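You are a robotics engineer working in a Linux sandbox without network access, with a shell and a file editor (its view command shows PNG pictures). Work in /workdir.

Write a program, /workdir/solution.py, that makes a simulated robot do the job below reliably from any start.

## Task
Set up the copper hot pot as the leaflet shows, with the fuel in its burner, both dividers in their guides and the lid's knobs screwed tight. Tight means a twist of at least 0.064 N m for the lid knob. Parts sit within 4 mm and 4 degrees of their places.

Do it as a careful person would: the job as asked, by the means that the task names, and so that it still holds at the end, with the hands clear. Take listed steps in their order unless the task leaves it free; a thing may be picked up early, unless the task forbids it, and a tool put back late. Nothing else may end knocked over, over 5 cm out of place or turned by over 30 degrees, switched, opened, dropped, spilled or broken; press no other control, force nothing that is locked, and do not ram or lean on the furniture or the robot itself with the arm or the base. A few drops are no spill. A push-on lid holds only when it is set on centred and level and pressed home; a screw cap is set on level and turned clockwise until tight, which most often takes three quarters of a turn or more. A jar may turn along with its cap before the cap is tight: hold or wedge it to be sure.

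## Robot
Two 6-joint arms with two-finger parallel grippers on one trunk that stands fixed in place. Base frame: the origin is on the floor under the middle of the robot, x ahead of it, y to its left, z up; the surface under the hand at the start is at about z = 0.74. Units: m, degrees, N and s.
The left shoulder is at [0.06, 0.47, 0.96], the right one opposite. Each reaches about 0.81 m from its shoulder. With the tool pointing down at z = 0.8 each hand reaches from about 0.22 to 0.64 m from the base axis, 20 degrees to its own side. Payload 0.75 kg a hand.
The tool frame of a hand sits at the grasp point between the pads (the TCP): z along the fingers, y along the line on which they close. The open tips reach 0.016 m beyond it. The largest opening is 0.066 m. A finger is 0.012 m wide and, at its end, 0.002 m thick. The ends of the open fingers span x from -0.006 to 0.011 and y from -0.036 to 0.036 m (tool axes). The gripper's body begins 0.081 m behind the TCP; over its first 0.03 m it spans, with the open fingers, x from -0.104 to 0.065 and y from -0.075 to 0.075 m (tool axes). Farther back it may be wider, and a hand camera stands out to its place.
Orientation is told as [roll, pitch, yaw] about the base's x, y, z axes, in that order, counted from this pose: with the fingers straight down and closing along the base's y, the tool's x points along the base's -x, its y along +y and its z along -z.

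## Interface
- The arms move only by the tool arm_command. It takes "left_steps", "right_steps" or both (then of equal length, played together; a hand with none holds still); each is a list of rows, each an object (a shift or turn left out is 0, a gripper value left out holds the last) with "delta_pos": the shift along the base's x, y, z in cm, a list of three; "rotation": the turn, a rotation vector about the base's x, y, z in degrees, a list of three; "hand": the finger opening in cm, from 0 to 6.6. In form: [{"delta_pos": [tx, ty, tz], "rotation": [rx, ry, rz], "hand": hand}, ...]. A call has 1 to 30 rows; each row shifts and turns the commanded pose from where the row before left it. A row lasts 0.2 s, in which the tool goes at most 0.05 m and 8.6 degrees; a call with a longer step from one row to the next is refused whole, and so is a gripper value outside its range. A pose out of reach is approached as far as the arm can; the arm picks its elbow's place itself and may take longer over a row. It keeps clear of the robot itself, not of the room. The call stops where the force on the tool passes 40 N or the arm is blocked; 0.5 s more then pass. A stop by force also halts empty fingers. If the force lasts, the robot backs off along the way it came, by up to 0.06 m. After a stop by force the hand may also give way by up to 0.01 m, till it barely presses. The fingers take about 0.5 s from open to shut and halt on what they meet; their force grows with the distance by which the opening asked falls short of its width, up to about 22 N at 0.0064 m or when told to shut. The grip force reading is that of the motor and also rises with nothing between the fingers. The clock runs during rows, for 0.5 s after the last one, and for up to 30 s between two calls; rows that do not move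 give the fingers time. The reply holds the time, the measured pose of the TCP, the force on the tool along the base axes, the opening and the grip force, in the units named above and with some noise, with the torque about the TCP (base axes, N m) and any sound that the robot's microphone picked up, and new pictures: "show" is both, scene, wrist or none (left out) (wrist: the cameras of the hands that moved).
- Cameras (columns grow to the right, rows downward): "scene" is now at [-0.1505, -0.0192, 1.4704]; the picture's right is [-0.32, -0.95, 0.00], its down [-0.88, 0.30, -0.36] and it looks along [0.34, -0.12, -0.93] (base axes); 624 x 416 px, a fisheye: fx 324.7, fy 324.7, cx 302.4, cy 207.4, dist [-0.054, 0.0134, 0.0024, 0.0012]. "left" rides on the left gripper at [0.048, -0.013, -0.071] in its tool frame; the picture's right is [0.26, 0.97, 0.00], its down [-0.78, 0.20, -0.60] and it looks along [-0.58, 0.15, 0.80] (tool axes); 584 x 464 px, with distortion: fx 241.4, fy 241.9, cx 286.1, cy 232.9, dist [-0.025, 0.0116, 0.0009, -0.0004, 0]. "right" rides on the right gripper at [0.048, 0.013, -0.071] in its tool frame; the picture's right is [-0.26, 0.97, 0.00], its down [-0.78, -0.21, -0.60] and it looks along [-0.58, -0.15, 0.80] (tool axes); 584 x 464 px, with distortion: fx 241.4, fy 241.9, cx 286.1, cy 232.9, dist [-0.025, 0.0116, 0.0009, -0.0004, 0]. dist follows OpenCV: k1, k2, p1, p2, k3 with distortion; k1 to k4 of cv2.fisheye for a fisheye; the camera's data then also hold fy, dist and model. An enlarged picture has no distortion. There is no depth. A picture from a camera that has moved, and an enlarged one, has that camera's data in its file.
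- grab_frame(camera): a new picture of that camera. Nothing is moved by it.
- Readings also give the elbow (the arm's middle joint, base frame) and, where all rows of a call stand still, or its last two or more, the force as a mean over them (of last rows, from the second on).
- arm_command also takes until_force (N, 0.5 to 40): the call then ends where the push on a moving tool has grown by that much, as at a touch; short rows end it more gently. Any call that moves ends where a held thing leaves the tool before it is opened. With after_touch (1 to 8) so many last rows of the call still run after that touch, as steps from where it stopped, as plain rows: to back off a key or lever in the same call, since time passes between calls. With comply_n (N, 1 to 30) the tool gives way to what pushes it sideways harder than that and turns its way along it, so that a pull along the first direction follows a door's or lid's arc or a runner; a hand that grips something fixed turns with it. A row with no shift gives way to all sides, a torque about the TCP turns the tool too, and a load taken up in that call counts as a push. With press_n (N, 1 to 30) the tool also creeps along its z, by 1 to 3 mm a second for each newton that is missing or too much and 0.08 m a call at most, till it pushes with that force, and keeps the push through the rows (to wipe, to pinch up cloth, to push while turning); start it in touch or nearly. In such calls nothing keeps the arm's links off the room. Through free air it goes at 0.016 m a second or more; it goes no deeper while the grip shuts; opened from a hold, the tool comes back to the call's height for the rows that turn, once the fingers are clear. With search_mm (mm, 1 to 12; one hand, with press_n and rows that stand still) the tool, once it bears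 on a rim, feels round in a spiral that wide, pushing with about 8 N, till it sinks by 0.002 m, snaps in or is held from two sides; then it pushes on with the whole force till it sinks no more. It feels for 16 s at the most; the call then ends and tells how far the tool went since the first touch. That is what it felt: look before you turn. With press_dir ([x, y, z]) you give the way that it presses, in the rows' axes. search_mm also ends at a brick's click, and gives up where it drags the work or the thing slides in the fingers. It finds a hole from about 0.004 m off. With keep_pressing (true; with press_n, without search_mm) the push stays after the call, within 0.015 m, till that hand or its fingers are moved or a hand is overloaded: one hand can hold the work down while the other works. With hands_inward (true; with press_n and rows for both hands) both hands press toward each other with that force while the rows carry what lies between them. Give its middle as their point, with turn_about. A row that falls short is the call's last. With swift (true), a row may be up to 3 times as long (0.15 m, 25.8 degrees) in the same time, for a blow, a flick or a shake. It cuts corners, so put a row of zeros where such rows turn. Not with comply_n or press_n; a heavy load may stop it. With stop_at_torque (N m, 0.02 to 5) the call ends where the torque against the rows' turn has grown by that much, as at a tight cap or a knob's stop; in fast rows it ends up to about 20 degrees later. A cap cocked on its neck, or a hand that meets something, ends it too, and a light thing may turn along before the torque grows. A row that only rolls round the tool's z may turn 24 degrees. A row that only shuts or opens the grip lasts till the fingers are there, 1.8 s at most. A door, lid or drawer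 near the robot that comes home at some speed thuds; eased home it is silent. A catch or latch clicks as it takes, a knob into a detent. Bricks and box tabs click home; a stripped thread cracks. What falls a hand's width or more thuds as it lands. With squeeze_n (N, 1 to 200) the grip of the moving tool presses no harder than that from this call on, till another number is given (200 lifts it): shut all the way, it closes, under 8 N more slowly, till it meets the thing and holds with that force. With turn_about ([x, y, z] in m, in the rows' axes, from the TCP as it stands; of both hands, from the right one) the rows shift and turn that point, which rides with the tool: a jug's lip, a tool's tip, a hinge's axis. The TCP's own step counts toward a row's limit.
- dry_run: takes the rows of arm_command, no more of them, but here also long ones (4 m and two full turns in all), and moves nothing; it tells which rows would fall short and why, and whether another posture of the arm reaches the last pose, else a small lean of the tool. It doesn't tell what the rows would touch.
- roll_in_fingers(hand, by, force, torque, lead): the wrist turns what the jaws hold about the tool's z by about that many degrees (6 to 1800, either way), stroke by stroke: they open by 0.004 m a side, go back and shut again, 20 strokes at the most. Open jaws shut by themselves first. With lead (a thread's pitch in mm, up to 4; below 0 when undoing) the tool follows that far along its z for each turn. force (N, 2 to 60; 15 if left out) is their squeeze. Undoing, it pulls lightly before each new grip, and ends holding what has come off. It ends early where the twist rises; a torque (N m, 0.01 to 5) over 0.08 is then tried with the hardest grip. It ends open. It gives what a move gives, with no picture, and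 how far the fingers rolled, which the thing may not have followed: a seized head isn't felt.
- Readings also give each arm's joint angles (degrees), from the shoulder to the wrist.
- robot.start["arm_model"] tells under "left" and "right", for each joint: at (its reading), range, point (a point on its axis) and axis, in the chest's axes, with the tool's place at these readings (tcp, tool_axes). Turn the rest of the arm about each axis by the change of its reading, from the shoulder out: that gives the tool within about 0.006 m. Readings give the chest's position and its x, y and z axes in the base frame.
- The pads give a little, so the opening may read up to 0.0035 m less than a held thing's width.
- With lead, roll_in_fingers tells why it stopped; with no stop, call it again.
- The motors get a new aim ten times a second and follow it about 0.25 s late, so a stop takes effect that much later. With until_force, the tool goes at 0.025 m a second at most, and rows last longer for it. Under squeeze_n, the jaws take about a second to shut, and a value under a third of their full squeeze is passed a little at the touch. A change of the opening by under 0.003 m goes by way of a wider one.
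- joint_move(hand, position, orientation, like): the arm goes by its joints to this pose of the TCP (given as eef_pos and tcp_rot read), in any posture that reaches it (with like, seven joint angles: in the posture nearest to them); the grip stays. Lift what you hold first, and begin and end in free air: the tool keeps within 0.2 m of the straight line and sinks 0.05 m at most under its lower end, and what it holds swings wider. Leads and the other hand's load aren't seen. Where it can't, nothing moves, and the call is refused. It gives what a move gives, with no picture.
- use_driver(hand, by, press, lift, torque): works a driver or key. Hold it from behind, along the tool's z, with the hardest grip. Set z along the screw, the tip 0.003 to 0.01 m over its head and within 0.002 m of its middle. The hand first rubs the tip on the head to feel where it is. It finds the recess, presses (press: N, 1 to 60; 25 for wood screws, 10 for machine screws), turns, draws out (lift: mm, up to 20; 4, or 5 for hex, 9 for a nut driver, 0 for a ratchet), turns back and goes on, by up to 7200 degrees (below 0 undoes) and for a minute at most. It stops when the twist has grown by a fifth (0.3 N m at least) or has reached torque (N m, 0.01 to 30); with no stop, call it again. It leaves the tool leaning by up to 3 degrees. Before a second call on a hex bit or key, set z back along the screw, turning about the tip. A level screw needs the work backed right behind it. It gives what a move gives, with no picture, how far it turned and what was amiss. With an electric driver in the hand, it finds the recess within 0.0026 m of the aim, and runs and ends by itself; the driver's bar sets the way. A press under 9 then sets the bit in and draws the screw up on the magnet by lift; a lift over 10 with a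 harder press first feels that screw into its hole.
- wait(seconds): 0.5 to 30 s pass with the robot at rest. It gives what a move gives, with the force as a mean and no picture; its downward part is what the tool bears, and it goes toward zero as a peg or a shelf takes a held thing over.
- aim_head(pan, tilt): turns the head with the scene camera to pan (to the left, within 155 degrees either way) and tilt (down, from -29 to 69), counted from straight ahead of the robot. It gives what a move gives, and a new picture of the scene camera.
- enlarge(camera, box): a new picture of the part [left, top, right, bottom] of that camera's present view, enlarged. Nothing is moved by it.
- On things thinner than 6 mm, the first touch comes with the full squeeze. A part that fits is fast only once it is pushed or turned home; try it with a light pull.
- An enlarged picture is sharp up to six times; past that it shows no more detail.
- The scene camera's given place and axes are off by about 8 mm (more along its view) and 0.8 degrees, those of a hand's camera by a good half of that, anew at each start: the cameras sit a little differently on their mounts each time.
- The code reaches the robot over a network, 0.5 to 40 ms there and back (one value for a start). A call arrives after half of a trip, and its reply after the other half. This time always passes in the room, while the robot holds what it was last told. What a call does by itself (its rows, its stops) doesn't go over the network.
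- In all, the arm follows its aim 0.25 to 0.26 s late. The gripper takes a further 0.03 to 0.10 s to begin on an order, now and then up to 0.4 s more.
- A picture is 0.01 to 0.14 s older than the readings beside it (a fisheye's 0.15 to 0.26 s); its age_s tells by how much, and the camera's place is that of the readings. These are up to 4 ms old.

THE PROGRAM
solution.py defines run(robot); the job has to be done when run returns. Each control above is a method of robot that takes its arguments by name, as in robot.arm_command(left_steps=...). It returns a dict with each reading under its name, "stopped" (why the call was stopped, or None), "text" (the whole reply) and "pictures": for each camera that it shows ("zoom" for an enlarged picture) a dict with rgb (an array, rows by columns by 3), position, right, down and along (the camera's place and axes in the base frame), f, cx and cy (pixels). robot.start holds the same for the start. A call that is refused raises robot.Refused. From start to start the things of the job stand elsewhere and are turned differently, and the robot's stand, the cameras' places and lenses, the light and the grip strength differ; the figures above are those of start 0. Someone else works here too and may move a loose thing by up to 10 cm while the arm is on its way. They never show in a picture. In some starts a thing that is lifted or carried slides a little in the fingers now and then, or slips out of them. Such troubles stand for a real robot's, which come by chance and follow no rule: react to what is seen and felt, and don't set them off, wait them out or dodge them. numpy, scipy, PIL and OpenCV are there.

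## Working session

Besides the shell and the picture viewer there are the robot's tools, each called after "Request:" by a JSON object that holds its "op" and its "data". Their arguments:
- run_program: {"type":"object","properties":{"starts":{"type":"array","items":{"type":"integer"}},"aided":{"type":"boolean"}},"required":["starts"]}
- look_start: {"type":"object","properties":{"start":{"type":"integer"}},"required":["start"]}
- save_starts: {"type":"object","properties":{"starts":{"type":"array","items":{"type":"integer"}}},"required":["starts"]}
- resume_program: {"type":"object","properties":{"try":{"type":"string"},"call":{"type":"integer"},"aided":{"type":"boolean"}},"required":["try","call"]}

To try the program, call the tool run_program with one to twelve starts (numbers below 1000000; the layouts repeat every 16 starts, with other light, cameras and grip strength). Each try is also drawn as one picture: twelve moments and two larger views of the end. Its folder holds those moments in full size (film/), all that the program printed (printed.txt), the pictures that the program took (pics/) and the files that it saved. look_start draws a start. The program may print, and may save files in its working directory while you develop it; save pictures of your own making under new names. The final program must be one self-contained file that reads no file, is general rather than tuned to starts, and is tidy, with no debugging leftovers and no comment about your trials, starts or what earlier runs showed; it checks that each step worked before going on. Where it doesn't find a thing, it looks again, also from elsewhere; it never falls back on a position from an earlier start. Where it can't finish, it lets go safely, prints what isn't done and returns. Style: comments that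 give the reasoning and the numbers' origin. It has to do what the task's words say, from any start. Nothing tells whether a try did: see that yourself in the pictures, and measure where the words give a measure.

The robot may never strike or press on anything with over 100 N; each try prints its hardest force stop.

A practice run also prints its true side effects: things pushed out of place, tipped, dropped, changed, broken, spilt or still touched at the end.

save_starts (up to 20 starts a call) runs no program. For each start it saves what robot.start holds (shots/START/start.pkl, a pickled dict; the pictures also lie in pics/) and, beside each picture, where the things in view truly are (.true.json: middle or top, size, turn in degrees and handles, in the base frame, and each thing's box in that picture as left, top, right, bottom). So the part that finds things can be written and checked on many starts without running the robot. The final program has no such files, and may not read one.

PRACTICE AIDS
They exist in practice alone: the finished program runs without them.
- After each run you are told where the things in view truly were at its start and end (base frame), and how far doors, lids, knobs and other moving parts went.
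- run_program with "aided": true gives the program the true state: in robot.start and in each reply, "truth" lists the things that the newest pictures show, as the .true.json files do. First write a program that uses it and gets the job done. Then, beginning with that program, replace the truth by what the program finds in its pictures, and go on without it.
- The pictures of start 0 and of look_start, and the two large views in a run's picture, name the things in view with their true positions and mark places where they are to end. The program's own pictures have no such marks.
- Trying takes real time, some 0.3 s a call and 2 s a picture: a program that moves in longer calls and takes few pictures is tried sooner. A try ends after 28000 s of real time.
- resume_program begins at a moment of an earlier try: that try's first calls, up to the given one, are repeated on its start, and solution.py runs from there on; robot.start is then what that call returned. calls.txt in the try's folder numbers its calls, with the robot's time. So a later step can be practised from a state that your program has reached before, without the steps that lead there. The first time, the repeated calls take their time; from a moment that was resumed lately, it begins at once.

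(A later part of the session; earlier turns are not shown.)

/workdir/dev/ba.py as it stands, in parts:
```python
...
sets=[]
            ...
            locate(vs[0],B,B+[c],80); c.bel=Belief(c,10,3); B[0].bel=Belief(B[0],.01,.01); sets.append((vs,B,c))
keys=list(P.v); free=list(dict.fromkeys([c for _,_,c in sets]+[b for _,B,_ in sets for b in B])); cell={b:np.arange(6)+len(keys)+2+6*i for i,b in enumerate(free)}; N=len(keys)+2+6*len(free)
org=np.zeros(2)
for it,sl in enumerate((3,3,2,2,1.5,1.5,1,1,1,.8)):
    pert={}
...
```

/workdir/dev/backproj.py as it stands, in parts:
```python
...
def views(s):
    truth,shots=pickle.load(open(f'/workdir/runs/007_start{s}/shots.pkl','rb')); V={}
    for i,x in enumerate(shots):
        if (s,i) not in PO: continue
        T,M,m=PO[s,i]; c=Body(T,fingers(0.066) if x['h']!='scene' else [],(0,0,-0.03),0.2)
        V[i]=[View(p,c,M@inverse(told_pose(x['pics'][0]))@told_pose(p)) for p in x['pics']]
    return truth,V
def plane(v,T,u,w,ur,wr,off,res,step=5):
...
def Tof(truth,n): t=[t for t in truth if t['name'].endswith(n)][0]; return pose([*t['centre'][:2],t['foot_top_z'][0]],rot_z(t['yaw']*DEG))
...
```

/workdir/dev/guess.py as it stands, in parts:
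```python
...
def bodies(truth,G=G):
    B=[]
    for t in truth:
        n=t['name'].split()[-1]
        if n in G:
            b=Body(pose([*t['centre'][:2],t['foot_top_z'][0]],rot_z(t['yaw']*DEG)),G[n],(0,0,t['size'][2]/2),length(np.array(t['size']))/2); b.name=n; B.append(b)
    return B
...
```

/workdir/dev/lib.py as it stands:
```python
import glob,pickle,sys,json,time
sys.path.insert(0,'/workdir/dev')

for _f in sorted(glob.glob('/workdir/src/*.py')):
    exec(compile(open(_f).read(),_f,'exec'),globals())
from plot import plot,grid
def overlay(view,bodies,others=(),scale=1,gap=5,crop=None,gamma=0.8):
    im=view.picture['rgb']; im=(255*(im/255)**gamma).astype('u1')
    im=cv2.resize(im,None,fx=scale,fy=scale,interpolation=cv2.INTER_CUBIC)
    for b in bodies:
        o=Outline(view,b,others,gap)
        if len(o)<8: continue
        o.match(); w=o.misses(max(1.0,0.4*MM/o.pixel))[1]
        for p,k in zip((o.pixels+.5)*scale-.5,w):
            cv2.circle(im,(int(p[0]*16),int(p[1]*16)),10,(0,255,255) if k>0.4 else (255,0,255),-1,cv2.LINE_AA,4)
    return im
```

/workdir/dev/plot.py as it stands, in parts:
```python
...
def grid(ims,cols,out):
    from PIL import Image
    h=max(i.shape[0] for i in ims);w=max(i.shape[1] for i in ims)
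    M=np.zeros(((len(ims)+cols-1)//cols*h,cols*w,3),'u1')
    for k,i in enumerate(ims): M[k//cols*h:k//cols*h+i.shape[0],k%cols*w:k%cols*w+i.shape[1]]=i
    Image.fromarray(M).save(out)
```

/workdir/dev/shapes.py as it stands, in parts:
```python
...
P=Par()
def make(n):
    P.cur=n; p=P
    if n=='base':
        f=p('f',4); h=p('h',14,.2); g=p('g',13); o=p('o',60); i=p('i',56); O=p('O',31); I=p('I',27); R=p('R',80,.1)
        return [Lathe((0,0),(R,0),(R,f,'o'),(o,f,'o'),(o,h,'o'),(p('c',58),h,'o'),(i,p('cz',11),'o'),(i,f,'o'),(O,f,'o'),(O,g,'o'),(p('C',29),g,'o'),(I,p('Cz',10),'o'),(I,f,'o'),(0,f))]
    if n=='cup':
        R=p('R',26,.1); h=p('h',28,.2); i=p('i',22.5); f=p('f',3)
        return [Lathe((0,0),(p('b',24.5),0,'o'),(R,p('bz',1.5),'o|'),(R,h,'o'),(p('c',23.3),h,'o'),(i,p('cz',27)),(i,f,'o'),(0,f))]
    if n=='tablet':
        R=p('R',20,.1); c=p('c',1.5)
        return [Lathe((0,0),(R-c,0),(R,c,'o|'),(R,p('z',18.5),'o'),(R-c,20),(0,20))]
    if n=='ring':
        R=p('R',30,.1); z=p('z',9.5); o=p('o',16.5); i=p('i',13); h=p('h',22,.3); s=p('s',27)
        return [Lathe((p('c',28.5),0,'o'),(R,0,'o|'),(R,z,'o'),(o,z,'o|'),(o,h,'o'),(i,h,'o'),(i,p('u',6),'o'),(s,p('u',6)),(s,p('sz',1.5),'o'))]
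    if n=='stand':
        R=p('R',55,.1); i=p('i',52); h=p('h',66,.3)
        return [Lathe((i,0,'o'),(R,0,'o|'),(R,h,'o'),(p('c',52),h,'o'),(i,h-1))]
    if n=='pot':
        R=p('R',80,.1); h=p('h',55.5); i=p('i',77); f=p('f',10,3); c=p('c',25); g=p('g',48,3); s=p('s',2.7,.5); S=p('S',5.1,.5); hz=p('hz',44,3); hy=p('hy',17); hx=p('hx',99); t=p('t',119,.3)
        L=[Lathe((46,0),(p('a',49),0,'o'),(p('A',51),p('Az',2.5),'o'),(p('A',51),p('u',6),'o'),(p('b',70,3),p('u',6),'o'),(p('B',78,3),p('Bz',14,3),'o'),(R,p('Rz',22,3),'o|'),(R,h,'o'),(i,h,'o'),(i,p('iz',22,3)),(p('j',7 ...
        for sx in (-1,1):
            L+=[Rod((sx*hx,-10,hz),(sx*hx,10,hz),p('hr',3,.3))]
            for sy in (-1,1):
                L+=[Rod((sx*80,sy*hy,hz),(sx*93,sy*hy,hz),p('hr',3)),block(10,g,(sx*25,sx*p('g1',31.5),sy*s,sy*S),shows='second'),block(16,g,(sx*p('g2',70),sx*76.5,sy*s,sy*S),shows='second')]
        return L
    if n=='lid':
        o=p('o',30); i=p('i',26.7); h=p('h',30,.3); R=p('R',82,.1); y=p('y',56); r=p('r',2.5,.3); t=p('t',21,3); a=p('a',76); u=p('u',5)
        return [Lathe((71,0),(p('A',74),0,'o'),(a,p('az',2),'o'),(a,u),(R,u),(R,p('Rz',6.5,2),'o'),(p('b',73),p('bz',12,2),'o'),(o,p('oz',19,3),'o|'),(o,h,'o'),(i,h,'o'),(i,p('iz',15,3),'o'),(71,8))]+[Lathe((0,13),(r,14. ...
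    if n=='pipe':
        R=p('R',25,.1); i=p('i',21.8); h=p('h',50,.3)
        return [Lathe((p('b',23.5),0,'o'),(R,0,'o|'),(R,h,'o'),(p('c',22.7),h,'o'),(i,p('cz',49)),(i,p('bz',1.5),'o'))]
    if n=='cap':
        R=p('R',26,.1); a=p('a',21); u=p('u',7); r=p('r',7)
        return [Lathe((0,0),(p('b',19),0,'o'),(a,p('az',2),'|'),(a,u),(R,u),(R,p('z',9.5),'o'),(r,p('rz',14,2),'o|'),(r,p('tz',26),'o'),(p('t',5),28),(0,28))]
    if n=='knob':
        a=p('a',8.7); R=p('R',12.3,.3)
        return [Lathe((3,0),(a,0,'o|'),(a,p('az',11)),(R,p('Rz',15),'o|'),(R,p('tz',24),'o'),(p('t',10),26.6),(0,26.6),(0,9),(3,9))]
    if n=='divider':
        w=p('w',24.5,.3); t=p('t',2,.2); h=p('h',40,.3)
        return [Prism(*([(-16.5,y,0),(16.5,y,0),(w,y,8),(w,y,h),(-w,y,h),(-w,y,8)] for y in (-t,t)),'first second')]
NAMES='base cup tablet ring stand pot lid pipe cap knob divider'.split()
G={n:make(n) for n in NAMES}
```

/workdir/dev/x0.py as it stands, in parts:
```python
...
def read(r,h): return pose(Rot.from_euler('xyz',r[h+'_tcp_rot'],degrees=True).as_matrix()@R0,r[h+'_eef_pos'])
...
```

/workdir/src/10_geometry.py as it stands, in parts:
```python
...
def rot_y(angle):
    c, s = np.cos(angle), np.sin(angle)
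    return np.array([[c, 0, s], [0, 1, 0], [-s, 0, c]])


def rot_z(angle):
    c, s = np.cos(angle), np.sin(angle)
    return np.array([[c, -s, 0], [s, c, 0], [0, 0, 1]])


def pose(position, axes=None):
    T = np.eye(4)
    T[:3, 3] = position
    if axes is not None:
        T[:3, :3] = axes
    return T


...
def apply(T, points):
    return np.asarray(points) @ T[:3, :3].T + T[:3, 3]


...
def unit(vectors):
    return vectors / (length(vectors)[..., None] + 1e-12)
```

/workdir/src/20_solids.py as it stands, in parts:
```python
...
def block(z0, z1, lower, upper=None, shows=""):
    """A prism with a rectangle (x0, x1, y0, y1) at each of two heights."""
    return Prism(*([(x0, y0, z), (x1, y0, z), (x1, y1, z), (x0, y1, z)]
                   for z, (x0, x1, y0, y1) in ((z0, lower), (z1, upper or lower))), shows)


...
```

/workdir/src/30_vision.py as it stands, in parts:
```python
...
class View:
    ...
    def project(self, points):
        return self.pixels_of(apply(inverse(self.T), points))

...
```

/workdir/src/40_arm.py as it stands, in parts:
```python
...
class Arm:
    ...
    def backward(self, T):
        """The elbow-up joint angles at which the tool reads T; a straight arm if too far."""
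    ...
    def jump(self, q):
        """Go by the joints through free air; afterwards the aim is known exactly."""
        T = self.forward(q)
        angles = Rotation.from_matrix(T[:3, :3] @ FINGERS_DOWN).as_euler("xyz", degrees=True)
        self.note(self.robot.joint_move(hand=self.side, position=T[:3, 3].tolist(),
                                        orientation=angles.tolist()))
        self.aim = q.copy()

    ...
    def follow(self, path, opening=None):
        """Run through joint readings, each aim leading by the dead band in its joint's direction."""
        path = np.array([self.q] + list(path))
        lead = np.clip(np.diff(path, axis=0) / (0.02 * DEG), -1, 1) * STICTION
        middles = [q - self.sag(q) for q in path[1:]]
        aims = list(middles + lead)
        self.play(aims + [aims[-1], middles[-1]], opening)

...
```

View /workdir/pics/m2.png

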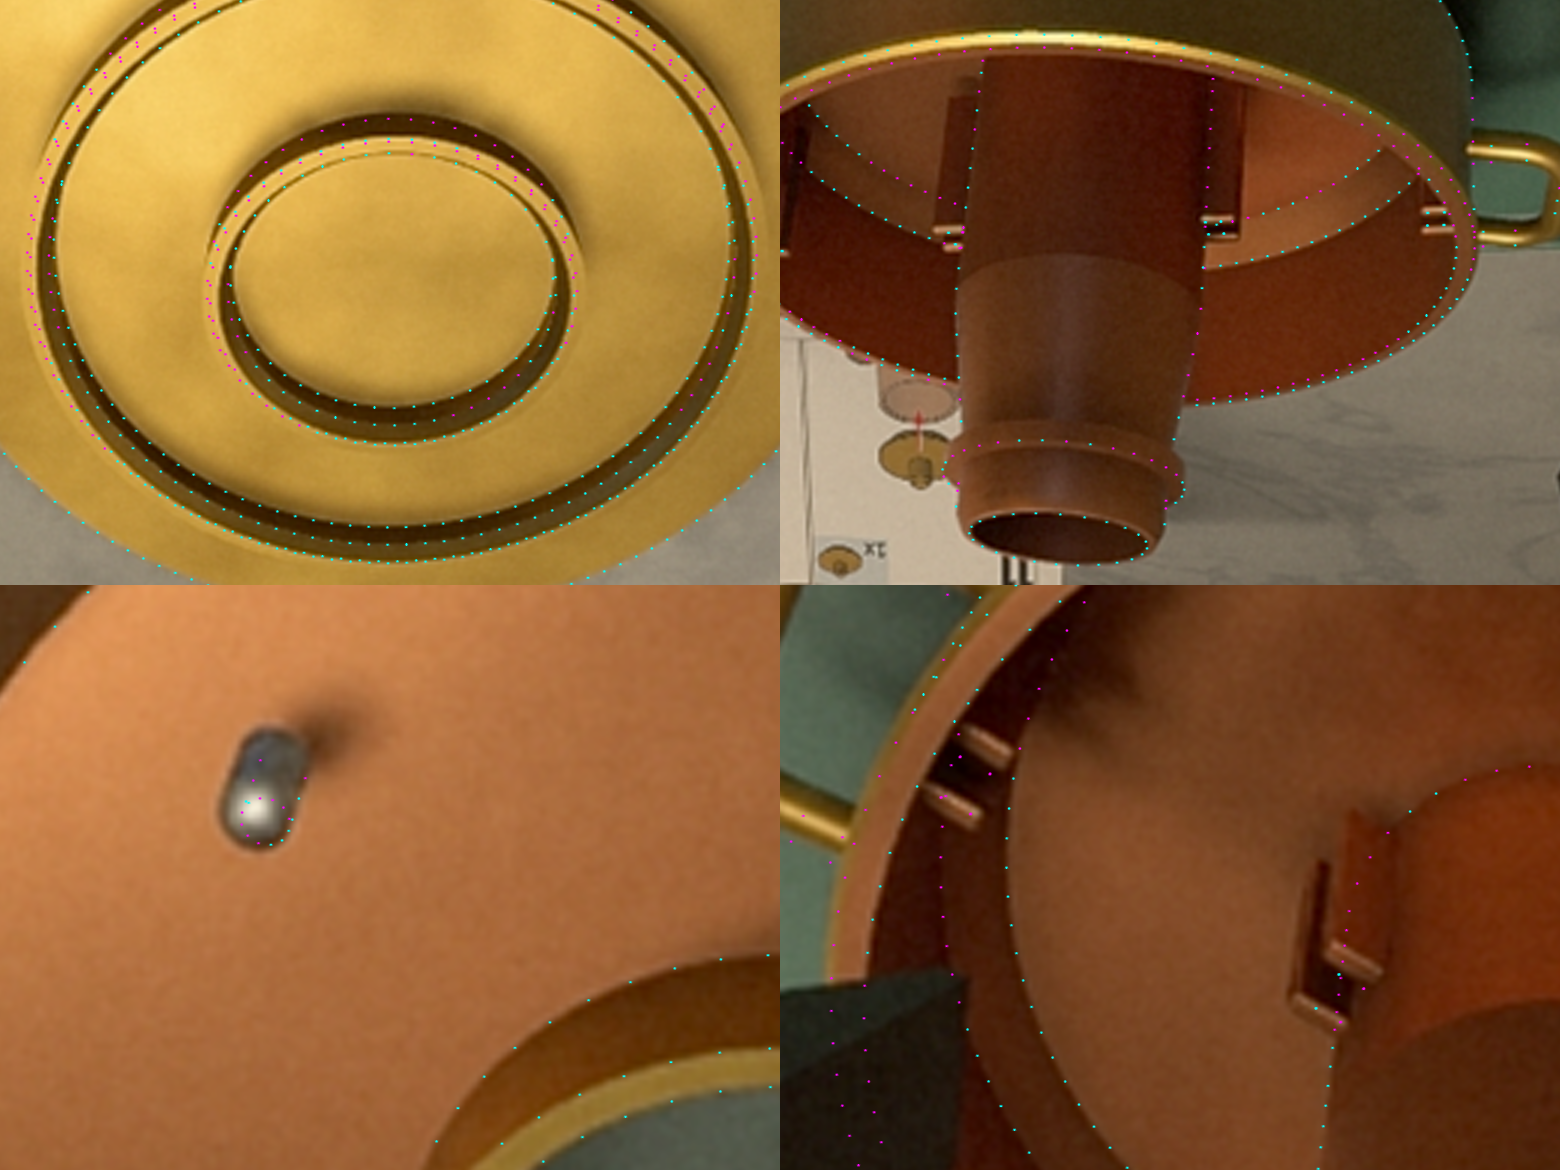

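```bash
cd /workdir/dev && python3 - <<'E'
s=open('shapes.py').read()
R=[("f=p('f',4); h=p('h',14,.2); g=p('g',13); o=p('o',60); i=p('i',56); O=p('O',31)","f=p('f',6,.1); h=14; g=14; o=p('o',61); i=p('i',56); O=p('O',32)"),("p('c',58)","p('c',59)"),("p('C',29)","p('C',30)"),("p('Cz',10)","p('Cz',11)"),
("f=p('f',3)","f=p('f',4.8)"),("(p('b',24.5),0,'o'),(R,p('bz',1.5)","(24.5,0),(R,p('bz',1.5)"),
("z=p('z',9.5); o","z=p('z',10); o"),("s=p('s',27)","s=27"),("(p('c',28.5),0,'o')","(28.5,0)"),("p('u',6),'o'),(s,p('u',6)),(s,p('sz',1.5),'o')","p('u',7),'o'),(s,p('u',7)),(s,1.5)"),
("R=p('R',80,.1); h=p('h',55.5)","R=p('R',80,.02); h=p('h',56,.1)"),("s=p('s',2.7,.5); S=p('S',5.1,.5); hz=p('hz',44,3)","s=p('s',4,.5); hz=p('hz',45,3)"),("c=p('c',25); g=p('g',48,3)","c=p('c',26); g=p('g',48.5,3)"),
("(p('B',78,3),p('Bz',14,3),'o'),(R,p('Rz',22,3),'o|'),(R,h,'o'),(i,h,'o'),(i,p('iz',22,3)),(p('j',75,3),p('jz',16,3),'o'),(p('k',69,3),f,'o')","(p('B',76,3),p('Bz',12,3),'o'),(R,p('Rz',20,3),'o|'),(R,53),(p('V',80.6),p('Vz',55),'o'),(79.8,h),(i,h,'o'),(i,p('jz',18,3),'o'),(p('k',71,3),f,'o')"),
("p('hr',3,.3)","2.8"),("p('hr',3)),block(10,g,(sx*25,sx*p('g1',31.5),sy*s,sy*S),shows='second'),block(16,g,(sx*p('g2',70),sx*76.5,sy*s,sy*S),shows='second')]","2.8),Rod((sx*26.5,sy*s,g),(sx*32,sy*s,g),1.0),Rod((sx*71,sy*s,g),(sx*76.5,sy*s,g),1.0)]"),
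("r=p('r',2.5,.3); t=p('t',21,3)","r=2.5; t=p('t',23,3)"),("p('Rz',6.5,2)","p('Rz',8,2)"),("p('bz',12,2),'o'),(o,p('oz',19,3)","p('bz',16,2),'o'),(o,p('oz',16,3)"),("p('iz',15,3),'o'),(71,8)","p('iz',14,3),'o'),(71,13)"),("(0,13),(r,14.5,'|'),(r,t,'o'),(0,t)","(0,16),(r,16.5,'|'),(r,t,'o'),(1.8,t+1.8),(0,t+2.5)"),
("(p('b',23.5),0,'o')","(23.5,0)"),("(i,p('bz',1.5),'o'))]\n    if n=='cap'","(i,1.5))]\n    if n=='cap'"),("t=p('t',2,.2)","t=p('t',1.8,.02)")]
for a,b in R:
    assert a in s,a; s=s.replace(a,b)
open('shapes.py','w').write(s)
s=open('ba.py').read()
s=s.replace("keys=list(P.v)","for (_,_,c),T in zip(sets[:-9],pickle.load(open('ba_cams.pkl','rb'))): c.T=T\nkeys=list(P.v)").replace("(3,3,2,2,1.5,1.5,1,1,1,.8)","(2,2,1.5,1.5,1,1,1,.8,.8)")
open('ba.py','w').write(s)
E
python3 ba.py | tail -23; cat > show.py <<'E'
from backproj import *
P.v.update(pickle.load(open('shape_params.pkl','rb')))
for n in NAMES: G[n][:]=make(n)
truth,V=views(0); B=bodies(truth); C=pickle.load(open('ba_cams.pkl','rb'))
for k,i in enumerate(V): V[i][0].carrier.T=C[k]
def crop(i,n,pt,w,sc):
    v=V[i][1]; b=[b for b in B if b.name==n][0]; u=v.project(apply(b.T,np.array(pt)*MM)); im=overlay(v,[b],B,sc,5,.65)
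    x0=int(np.clip(u[0]-w,0,v.size[0]-2*w)*sc); y0=int(np.clip(u[1]-w*.75,0,v.size[1]-1.5*w)*sc); return im[y0:y0+int(1.5*w*sc),x0:x0+int(2*w*sc)]
if __name__=='__main__':
  ims=[crop(2,'base',(0,0,10),100,3),crop(9,'pot',(65,0,45),75,4),crop(7,'pot',(-65,0,45),75,4)]
  T=Tof(truth,'pot tray'); ims+=[plane(V[0][7],T,X,Y,(20,170),(-180,-50),17*Z,.29),plane(V[11][0],T,X,Y,(20,170),(-180,-50),17*Z,.29),plane(V[0][0],Tof(truth,'leaflet'),X,unit(np.array([0,96,265.])),(-230,230),(-30,310),-96*Y,.77,20)]
  grid(ims,3,'/workdir/pics/m2.png')
E
python3 show.py
```

```text
8 0.69 [0.03 0.05]
base f=7.4 o=59.4 i=55.9 O=30.3 I=26.9 R=79.7 c=59.0 cz=12.3 C=29.9 Cz=12.4
     (80,7)0.78/0.63 (59,7)0.57/0.48 (59,14)0.54/0.38 (59,14)0.56/0.43 (56,12)0.51/0.38 (56,7)0.87/0.67 (30,7)0.63/0.41 (30,14)0.52/0.42 (30,14)0.55/0.47 (27,12)0.45/0.34 (27,7)0.81/0.65
cup R=26.0 h=28.4 i=22.5 f=5.2 bz=2.1 c=23.3 cz=27.0
     (26,2)0.35/0.33 (26,28)0.78/0.79 (23,28)0.77/0.73 (23,5)0.69/0.75
tablet R=20.0 c=1.7 z=18.8
     (20,2)0.57/0.44 (20,19)0.86/0.86
ring R=30.0 z=10.2 o=16.5 i=13.1 h=22.1 u=7.1
     (30,0)0.54/0.24 (30,10)0.94/0.85 (16,10)0.91/0.84 (16,22)0.58/0.43 (13,22)0.86/0.87 (13,7)0.61/0.80
stand R=55.0 i=52.1 h=65.7 c=52.2
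     (52,0)0.61/0.70 (55,0)0.62/0.68 (55,66)0.82/0.87 (52,66)0.65/0.80
pot R=80.0 h=56.9 i=77.2 f=10.0 c=25.9 g=48.9 s=4.0 hz=43.7 hy=17.2 hx=97.5 t=118.1 a=46.9 A=50.7 Az=2.1 u=6.1 b=67.4 B=74.4 Bz=10.7 Rz=19.5 V=80.9 Vz=56.4 jz=18.9 k=70.9 cz=68.0 d=20.8 dz=102.6 e=24.6 ez=104.5 Ez=105.7 m=21.0 mz=116.5 n=19.5 q=17.9
     (46,0)0.62/0.00 (51,2)0.66/0.00 (51,6)0.58/0.00 (67,6)0.72/0.00 (74,11)0.58/0.68 (80,20)0.56/0.64 (81,57)0.68/0.78 (77,57)0.63/0.32 (77,19)0.41/0.55 (71,10)0.75/0.65 (26,10)0.59/0.64 (25,106)0.49/0.70 (18,118)0.77/0.81
lid o=29.9 i=27.0 h=29.9 R=81.9 y=56.9 t=25.5 a=76.0 u=5.0 A=74.0 az=2.0 Rz=8.4 b=73.0 bz=16.3 oz=16.1 iz=14.9
     (74,0)0.00/0.00 (76,2)0.00/0.00 (82,8)0.86/0.87 (73,16)0.78/0.58 (30,16)0.81/0.91 (30,30)0.68/0.78 (27,30)0.88/0.85 (27,15)0.66/0.87
pipe R=24.9 i=21.8 h=50.2 c=22.6 cz=49.0
     (25,0)0.61/0.70 (25,50)0.87/0.85 (23,50)0.82/0.72
cap R=26.0 a=21.4 u=7.0 r=7.0 b=19.0 az=2.0 z=9.6 rz=13.6 tz=26.2 t=5.0
     (19,0)0.73/0.00 (26,10)0.88/0.91 (7,14)0.83/0.92 (7,26)0.50/0.57
knob a=8.8 R=12.2 az=11.0 Rz=14.2 tz=24.1 t=10.0
     (9,0)0.73/0.83 (12,14)0.44/0.43 (12,24)0.65/0.76
divider w=24.4 t=1.7 h=39.5
     
```

View /workdir/pics/m2.png

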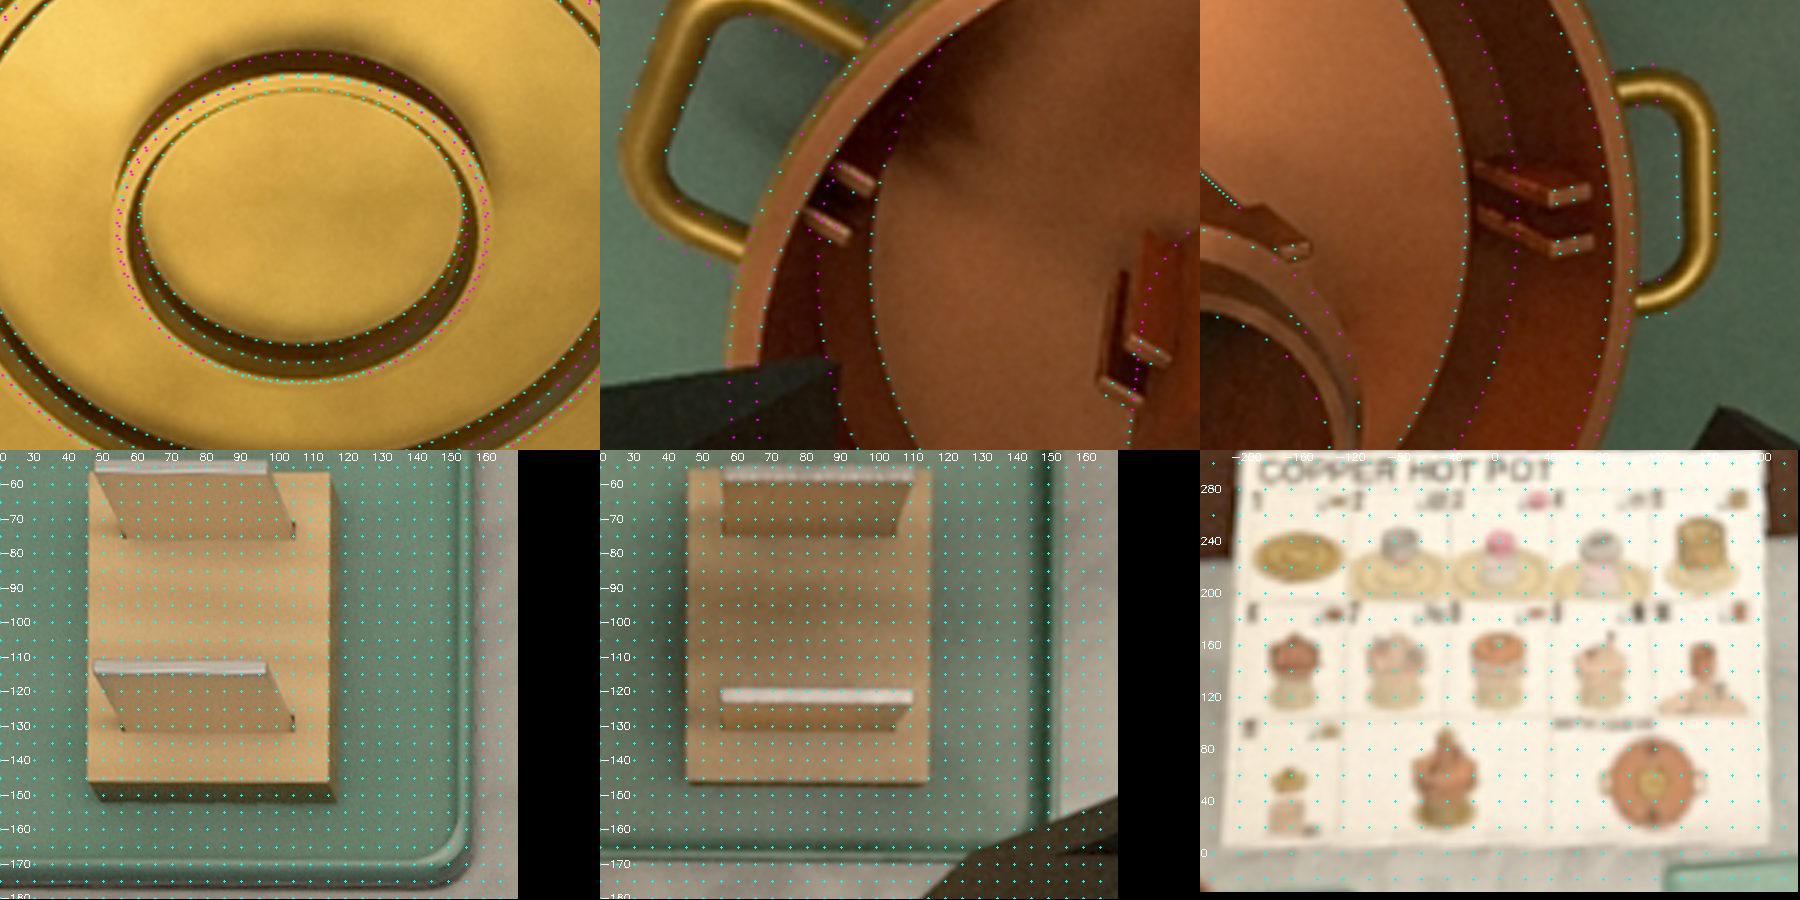

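```bash
cd /workdir
cat > solution.py <<'E'
import sys; sys.path.insert(0,'/workdir/dev')
from lib import *
def grasp(p,yaw,tilt=0): return pose(p,rot_z(yaw)@rot_y(-tilt)@FINGERS_DOWN)@pose(-TIP)
def run(robot):
    A={h:Arm(robot,h) for h in ('left','right')}; S={'left':1,'right':-1}
    park={h:A[h].backward(grasp([0.30,0.56*s,1.0],s*20*DEG)) for h,s in S.items()}
    for h in A: A[h].jump(park[h])
    r=robot.aim_head(pan=0,tilt=52); r=robot.grab_frame(camera='scene'); p=r['pictures']['scene']; tiles=[]; looks=[]
    for top in (112,216):
        for left in (88,192,296,400):
            tiles.append(robot.enlarge(camera='scene',box=[left,top,left+124,top+124])['pictures']['zoom'])
    def jgo(a,q):
        n=int(np.abs(q-a.q).max()/(5*DEG))+1; a.follow([a.q+(q-a.q)*k/n for k in range(1,n+1)])
    for h,s in S.items():
        a=A[h]
        for x,y,z,yaw,tilt in ((0.30,0.40,0.96,-10,-10),(0.36,0.30,0.94,-70,-10),(0.33,0.10,0.92,-10,0),(0.38,0.04,0.92,-50,20),(0.38,0.20,0.94,50,0)):
            jgo(a,a.backward(grasp([x,s*y,z],s*yaw*DEG,tilt*DEG))); looks.append((h,{k:v for k,v in a.reply.items() if k!='pictures'},robot.grab_frame(camera=h)['pictures'][h]))
        jgo(a,park[h])
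    pickle.dump((robot.start,r['truth'],p,tiles,looks),open('survey.pkl','wb'))
E
```

```text
(no output)
```

Request:
{"op": "run_program", "data": {"starts": [19,22,24,26,27,28,29,30], "aided": true}}

```text
start 19: the program ran to its end; ended at 47 s after 34 calls; force stops 0; side effects: none; picture: runs/015_start19/film.png
truly, at the start (base frame, m): hot pot base middle [0.344, 0.02, 0.747], turned 7.0 degrees; burner cup middle [0.292, -0.128, 0.759], turned 18.0 degrees; fuel tablet middle [0.303, -0.363, 0.755], turned -177.0 degrees; flame ring middle [0.544, -0.14, 0.756], turned -36.0 degrees; pot stand middle [0.311, 0.377, 0.778], turned 157.0 degrees; copper pot middle [0.479, 0.333, 0.804], turned -94.0 degrees; broth divider middle [0.274, 0.268, 0.765], turned -94.0 degrees; broth divider middle [0.33, 0.264, 0.765], turned -94.0 degrees; copper lid middle [0.494, -0.295, 0.76], turned -90.0 degrees; chimney pipe middle [0.488, 0.004, 0.765], turned -51.0 degrees; chimney cap middle [0.308, -0.455, 0.754], turned -63.0 degrees; lid knob middle [0.283, -0.199, 0.758], turned 73.0 degrees; lid knob middle [0.715, -0.229, 0.753], turned -36.0 degrees; burner tray middle [0.426, -0.24, 0.746], turned -90.0 degrees; pot tray middle [0.407, 0.338, 0.748], turned -94.0 degrees
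truly, at the end (base frame, m): hot pot base middle [0.344, 0.02, 0.747], turned 7.0 degrees; burner cup middle [0.292, -0.128, 0.759], turned 18.0 degrees; fuel tablet middle [0.303, -0.363, 0.755], turned -177.0 degrees; flame ring middle [0.544, -0.14, 0.756], turned -36.0 degrees; pot stand middle [0.311, 0.377, 0.778], turned 157.0 degrees; copper pot middle [0.479, 0.333, 0.804], turned -94.0 degrees; broth divider middle [0.274, 0.268, 0.765], turned -94.0 degrees; broth divider middle [0.33, 0.264, 0.765], turned -94.0 degrees; copper lid middle [0.494, -0.295, 0.76], turned -90.0 degrees; chimney pipe middle [0.488, 0.004, 0.765], turned -51.0 degrees; chimney cap middle [0.308, -0.455, 0.754], turned -63.0 degrees; lid knob middle [0.283, -0.199, 0.758], turned 73.0 degrees; pot tray middle [0.407, 0.338, 0.748], turned -94.0 degrees; burner tray middle [0.426, -0.24, 0.746], turned -90.0 degrees

start 22: the program ran to its end; ended at 48 s after 34 calls; force stops 0; side effects: none; picture: runs/015_start22/film.png
truly, at the start (base frame, m): hot pot base middle [0.574, 0.01, 0.747], turned 179.0 degrees; burner cup middle [0.657, -0.145, 0.759], turned -94.0 degrees; fuel tablet middle [0.41, -0.497, 0.75], turned -27.0 degrees; flame ring middle [0.518, -0.163, 0.756], turned -10.0 degrees; pot stand middle [0.394, 0.351, 0.778], turned -81.0 degrees; copper pot middle [0.584, 0.388, 0.805], turned -67.0 degrees; broth divider middle [0.384, 0.203, 0.765], turned -81.0 degrees; broth divider middle [0.439, 0.212, 0.765], turned -81.0 degrees; copper lid middle [0.594, -0.295, 0.76], turned -90.0 degrees; chimney pipe middle [0.43, 0.037, 0.765], turned -38.0 degrees; chimney cap middle [0.395, -0.157, 0.759], turned -163.0 degrees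; lid knob middle [0.581, -0.135, 0.758], turned -90.0 degrees; lid knob middle [0.395, -0.335, 0.758], turned 82.0 degrees; pot tray middle [0.498, 0.302, 0.748], turned -81.0 degrees; burner tray middle [0.526, -0.24, 0.746], turned -90.0 degrees
truly, at the end (base frame, m): hot pot base middle [0.574, 0.01, 0.747], turned 179.0 degrees; burner cup middle [0.657, -0.145, 0.759], turned -94.0 degrees; fuel tablet middle [0.41, -0.497, 0.75], turned -27.0 degrees; flame ring middle [0.518, -0.163, 0.756], turned -10.0 degrees; pot stand middle [0.394, 0.351, 0.778], turned -81.0 degrees; copper pot middle [0.584, 0.388, 0.805], turned -67.0 degrees; broth divider middle [0.384, 0.203, 0.765], turned -81.0 degrees; broth divider middle [0.439, 0.212, 0.765], turned -81.0 degrees; copper lid middle [0.594, -0.295, 0.76], turned -90.0 degrees; chimney pipe middle [0.43, 0.037, 0.765], turned -38.0 degrees; chimney cap middle [0.395, -0.157, 0.759], turned -163.0 degrees; lid knob middle [0.581, -0.135, 0.758], turned -90.0 degrees; lid knob middle [0.395, -0.335, 0.758], turned 82.0 degrees; pot tray middle [0.498, 0.302, 0.748], turned -81.0 degrees

start 24: the program ran to its end; ended at 48 s after 34 calls; force stops 0; side effects: none; picture: runs/015_start24/film.png
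truly, at the start (base frame, m): hot pot base middle [0.524, 0.09, 0.747], turned -93.0 degrees; burner cup middle [0.292, 0.085, 0.754], turned 86.0 degrees; fuel tablet middle [0.373, 0.132, 0.75], turned -51.0 degrees; flame ring middle [0.343, -0.13, 0.756], turned 47.0 degrees; pot stand middle [0.348, 0.467, 0.778], turned 67.0 degrees; copper pot middle [0.528, 0.378, 0.804], turned -88.0 degrees; broth divider middle [0.331, 0.291, 0.765], turned -88.0 degrees; broth divider middle [0.387, 0.293, 0.765], turned -88.0 degrees; copper lid middle [0.544, -0.245, 0.76], turned -90.0 degrees; chimney pipe middle [0.412, -0.239, 0.77], turned -26.0 degrees; chimney cap middle [0.332, -0.371, 0.754], turned 9.0 degrees; lid knob middle [0.527, -0.025, 0.754], turned -111.0 degrees; lid knob middle [0.578, -0.114, 0.758], turned -163.0 degrees; burner tray middle [0.476, -0.19, 0.746], turned -90.0 degrees; pot tray middle [0.456, 0.375, 0.748], turned -88.0 degrees
truly, at the end (base frame, m): hot pot base middle [0.524, 0.09, 0.747], turned -93.0 degrees; burner cup middle [0.292, 0.085, 0.754], turned 86.0 degrees; fuel tablet middle [0.373, 0.132, 0.75], turned -51.0 degrees; flame ring middle [0.343, -0.13, 0.756], turned 47.0 degrees; pot stand middle [0.348, 0.467, 0.778], turned 67.0 degrees; copper pot middle [0.528, 0.378, 0.804], turned -88.0 degrees; broth divider middle [0.331, 0.291, 0.765], turned -88.0 degrees; broth divider middle [0.387, 0.293, 0.765], turned -88.0 degrees; copper lid middle [0.544, -0.245, 0.76], turned -90.0 degrees; chimney pipe middle [0.412, -0.239, 0.77], turned -26.0 degrees; chimney cap middle [0.332, -0.371, 0.754], turned 9.0 degrees; lid knob middle [0.527, -0.025, 0.754], turned -111.0 degrees; lid knob middle [0.578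, -0.114, 0.758], turned -163.0 degrees; pot tray middle [0.456, 0.375, 0.748], turned -88.0 degrees

start 26: the program ran to its end; ended at 48 s after 34 calls; force stops 0; side effects: none; picture: runs/015_start26/film.png
truly, at the start (base frame, m): hot pot base middle [0.425, 0.048, 0.747], turned 94.0 degrees; burner cup middle [0.339, -0.352, 0.759], turned 174.0 degrees; fuel tablet middle [0.295, -0.174, 0.755], turned 12.0 degrees; flame ring middle [0.534, -0.153, 0.756], turned -5.0 degrees; pot stand middle [0.318, 0.41, 0.778], turned 174.0 degrees; copper pot middle [0.482, 0.317, 0.804], turned -92.0 degrees; broth divider middle [0.279, 0.244, 0.765], turned -92.0 degrees; broth divider middle [0.335, 0.242, 0.765], turned -92.0 degrees; copper lid middle [0.494, -0.295, 0.76], turned -90.0 degrees; chimney pipe middle [0.643, -0.276, 0.765], turned -123.0 degrees; chimney cap middle [0.409, -0.514, 0.754], turned -103.0 degrees; lid knob middle [0.291, 0.066, 0.753], turned 121.0 degrees; lid knob middle [0.553, 0.035, 0.753], turned 82.0 degrees; burner tray middle [0.426, -0.24, 0.746], turned -90.0 degrees; pot tray middle [0.41, 0.32, 0.748], turned -92.0 degrees; hot pot leaflet middle [0.731, 0.064, 0.873], turned -89.0 degrees
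truly, at the end (base frame, m): hot pot base middle [0.425, 0.048, 0.747], turned 94.0 degrees; burner cup middle [0.339, -0.352, 0.759], turned 174.0 degrees; fuel tablet middle [0.295, -0.174, 0.755], turned 12.0 degrees; flame ring middle [0.534, -0.153, 0.756], turned -5.0 degrees; pot stand middle [0.318, 0.41, 0.778], turned 174.0 degrees; copper pot middle [0.482, 0.317, 0.804], turned -92.0 degrees; broth divider middle [0.279, 0.244, 0.765], turned -92.0 degrees; broth divider middle [0.335, 0.242, 0.765], turned -92.0 degrees; copper lid middle [0.494, -0.295, 0.76], turned -90.0 degrees; chimney pipe middle [0.643, -0.276, 0.765], turned -123.0 degrees; chimney cap middle [0.409, -0.514, 0.754], turned -103.0 degrees; lid knob middle [0.291, 0.066, 0.753], turned 121.0 degrees; lid knob middle [0.553, 0.035, 0.753], turned 82.0 degrees; pot tray middle [0.41, 0.32, 0.748], turned -92.0 degrees; burner tray middle [0.426, -0.24, 0.746], turned -90.0 degrees

start 27: the program ran to its end; ended at 49 s after 34 calls; force stops 0; side effects: none; picture: runs/015_start27/film.png
truly, at the start (base frame, m): hot pot base middle [0.537, 0.146, 0.747], turned 88.0 degrees; burner cup middle [0.4, 0.198, 0.754], turned -147.0 degrees; fuel tablet middle [0.335, 0.105, 0.75], turned 77.0 degrees; flame ring middle [0.498, -0.048, 0.756], turned 103.0 degrees; pot stand middle [0.421, 0.492, 0.778], turned -92.0 degrees; copper pot middle [0.586, 0.521, 0.805], turned 84.0 degrees; broth divider middle [0.383, 0.348, 0.765], turned -92.0 degrees; broth divider middle [0.439, 0.346, 0.765], turned -92.0 degrees; copper lid middle [0.576, -0.192, 0.76], turned -90.0 degrees; chimney pipe middle [0.4, -0.358, 0.765], turned -171.0 degrees; chimney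 cap middle [0.624, -0.029, 0.759], turned -39.0 degrees; lid knob middle [0.393, -0.077, 0.758], turned 152.0 degrees; lid knob middle [0.373, -0.017, 0.758], turned -34.0 degrees; burner tray middle [0.509, -0.137, 0.746], turned -90.0 degrees; pot tray middle [0.514, 0.424, 0.748], turned -92.0 degrees
truly, at the end (base frame, m): hot pot base middle [0.537, 0.146, 0.747], turned 88.0 degrees; burner cup middle [0.4, 0.198, 0.754], turned -147.0 degrees; fuel tablet middle [0.335, 0.105, 0.75], turned 77.0 degrees; flame ring middle [0.498, -0.048, 0.756], turned 103.0 degrees; pot stand middle [0.421, 0.492, 0.778], turned -92.0 degrees; copper pot middle [0.586, 0.521, 0.805], turned 84.0 degrees; broth divider middle [0.383, 0.348, 0.765], turned -92.0 degrees; broth divider middle [0.439, 0.346, 0.765], turned -92.0 degrees; copper lid middle [0.576, -0.192, 0.76], turned -90.0 degrees; chimney pipe middle [0.4, -0.358, 0.765], turned -171.0 degrees; chimney cap middle [0.624, -0.029, 0.759], turned -39.0 degrees; lid knob middle [0.393, -0.077, 0.758], turned 152.0 degrees; lid knob middle [0.373, -0.017, 0.758], turned -34.0 degrees; pot tray middle [0.514, 0.424, 0.748], turned -92.0 degrees

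start 28: the program ran to its end; ended at 47 s after 34 calls; force stops 0; side effects: none; picture: runs/015_start28/film.png
truly, at the start (base frame, m): hot pot base middle [0.456, 0.137, 0.747], turned -93.0 degrees; burner cup middle [0.306, -0.028, 0.759], turned -90.0 degrees; fuel tablet middle [0.309, -0.352, 0.75], turned 55.0 degrees; flame ring middle [0.273, 0.139, 0.751], turned -116.0 degrees; pot stand middle [0.315, 0.456, 0.778], turned 25.0 degrees; copper pot middle [0.483, 0.435, 0.804], turned -87.0 degrees; broth divider middle [0.288, 0.344, 0.765], turned -87.0 degrees; broth divider middle [0.344, 0.347, 0.765], turned -87.0 degrees; copper lid middle [0.494, -0.195, 0.76], turned -90.0 degrees; chimney pipe middle [0.399, -0.386, 0.765], turned 130.0 degrees; chimney cap middle [0.354, -0.179, 0.759], turned -76.0 degrees; lid knob middle [0.221, -0.14, 0.753], turned -20.0 degrees; lid knob middle [0.506, -0.069, 0.758], turned 175.0 degrees; burner tray middle [0.426, -0.14, 0.746], turned -90.0 degrees; pot tray middle [0.411, 0.431, 0.748], turned -87.0 degrees; hot pot leaflet middle [0.711, 0.13, 0.873], turned -89.0 degrees
truly, at the end (base frame, m): hot pot base middle [0.456, 0.137, 0.747], turned -93.0 degrees; burner cup middle [0.306, -0.028, 0.759], turned -90.0 degrees; fuel tablet middle [0.309, -0.352, 0.75], turned 55.0 degrees; flame ring middle [0.273, 0.139, 0.751], turned -116.0 degrees; pot stand middle [0.315, 0.456, 0.778], turned 25.0 degrees; copper pot middle [0.483, 0.435, 0.804], turned -87.0 degrees; broth divider middle [0.288, 0.344, 0.765], turned -87.0 degrees; broth divider middle [0.344, 0.347, 0.765], turned -87.0 degrees; copper lid middle [0.494, -0.195, 0.76], turned -90.0 degrees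; chimney pipe middle [0.399, -0.386, 0.765], turned 130.0 degrees; chimney cap middle [0.354, -0.179, 0.759], turned -76.0 degrees; lid knob middle [0.221, -0.14, 0.753], turned -20.0 degrees; lid knob middle [0.506, -0.069, 0.758], turned 175.0 degrees; pot tray middle [0.411, 0.431, 0.748], turned -87.0 degrees

start 29: the program ran to its end; ended at 48 s after 34 calls; force stops 0; side effects: none; picture: runs/015_start29/film.png
truly, at the start (base frame, m): hot pot base middle [0.528, 0.037, 0.747], turned -97.0 degrees; burner cup middle [0.447, -0.148, 0.759], turned -124.0 degrees; fuel tablet middle [0.372, -0.269, 0.755], turned -89.0 degrees; flame ring middle [0.369, 0.06, 0.751], turned -135.0 degrees; pot stand middle [0.409, 0.433, 0.778], turned -53.0 degrees; copper pot middle [0.576, 0.329, 0.804], turned -97.0 degrees; broth divider middle [0.369, 0.273, 0.765], turned -97.0 degrees; broth divider middle [0.424, 0.266, 0.765], turned -97.0 degrees; copper lid middle [0.583, -0.322, 0.761], turned 50.0 degrees; chimney pipe middle [0.361, -0.144, 0.77], turned 108.0 degrees; chimney cap middle [0.398, -0.386, 0.759], turned -102.0 degrees; lid knob middle [0.599, -0.133, 0.758], turned 140.0 degrees; lid knob middle [0.432, -0.28, 0.758], turned 145.0 degrees; pot tray middle [0.505, 0.338, 0.748], turned -97.0 degrees; burner tray middle [0.495, -0.257, 0.746], turned -85.0 degrees
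truly, at the end (base frame, m): hot pot base middle [0.528, 0.037, 0.747], turned -97.0 degrees; burner cup middle [0.447, -0.148, 0.759], turned -124.0 degrees; fuel tablet middle [0.372, -0.269, 0.755], turned -89.0 degrees; flame ring middle [0.369, 0.06, 0.751], turned -135.0 degrees; pot stand middle [0.409, 0.433, 0.778], turned -53.0 degrees; copper pot middle [0.576, 0.329, 0.804], turned -97.0 degrees; broth divider middle [0.369, 0.273, 0.765], turned -97.0 degrees; broth divider middle [0.424, 0.266, 0.765], turned -97.0 degrees; copper lid middle [0.583, -0.322, 0.761], turned 50.0 degrees; chimney pipe middle [0.361, -0.144, 0.77], turned 108.0 degrees; chimney cap middle [0.398, -0.386, 0.759], turned -102.0 degrees; lid knob middle [0.599, -0.133, 0.758], turned 140.0 degrees; lid knob middle [0.432, -0.28, 0.758], turned 145.0 degrees; pot tray middle [0.505, 0.338, 0.748], turned -97.0 degrees

start 30: the program ran to its end; ended at 48 s after 34 calls; force stops 0; side effects: none; picture: runs/015_start30/film.png
truly, at the start (base frame, m): hot pot base middle [0.476, 0.085, 0.747], turned -90.0 degrees; burner cup middle [0.391, -0.085, 0.759], turned 129.0 degrees; fuel tablet middle [0.422, -0.212, 0.755], turned 117.0 degrees; flame ring middle [0.301, 0.087, 0.751], turned -42.0 degrees; pot stand middle [0.345, 0.406, 0.778], turned -88.0 degrees; copper pot middle [0.54, 0.411, 0.805], turned 172.0 degrees; broth divider middle [0.317, 0.259, 0.765], turned -88.0 degrees; broth divider middle [0.373, 0.262, 0.765], turned -88.0 degrees; copper lid middle [0.544, -0.245, 0.76], turned -90.0 degrees; chimney pipe middle [0.343, -0.226, 0.77], turned 169.0 degrees; chimney cap middle [0.424, -0.417, 0.754], turned 54.0 degrees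; lid knob middle [0.423, -0.312, 0.758], turned 108.0 degrees; lid knob middle [0.611, 0.115, 0.753], turned 117.0 degrees; pot tray middle [0.442, 0.344, 0.748], turned -88.0 degrees; burner tray middle [0.476, -0.19, 0.746], turned -90.0 degrees
truly, at the end (base frame, m): hot pot base middle [0.476, 0.085, 0.747], turned -90.0 degrees; burner cup middle [0.391, -0.085, 0.759], turned 129.0 degrees; fuel tablet middle [0.422, -0.212, 0.755], turned 117.0 degrees; flame ring middle [0.301, 0.087, 0.751], turned -42.0 degrees; pot stand middle [0.345, 0.406, 0.778], turned -88.0 degrees; copper pot middle [0.54, 0.411, 0.805], turned 172.0 degrees; broth divider middle [0.317, 0.259, 0.765], turned -88.0 degrees; broth divider middle [0.373, 0.262, 0.765], turned -88.0 degrees; copper lid middle [0.544, -0.245, 0.76], turned -90.0 degrees; chimney pipe middle [0.343, -0.226, 0.77], turned 169.0 degrees; chimney cap middle [0.424, -0.417, 0.754], turned 54.0 degrees; lid knob middle [0.423, -0.312, 0.758], turned 108.0 degrees; lid knob middle [0.611, 0.115, 0.753], turned 117.0 degrees; pot tray middle [0.442, 0.344, 0.748], turned -88.0 degrees
```

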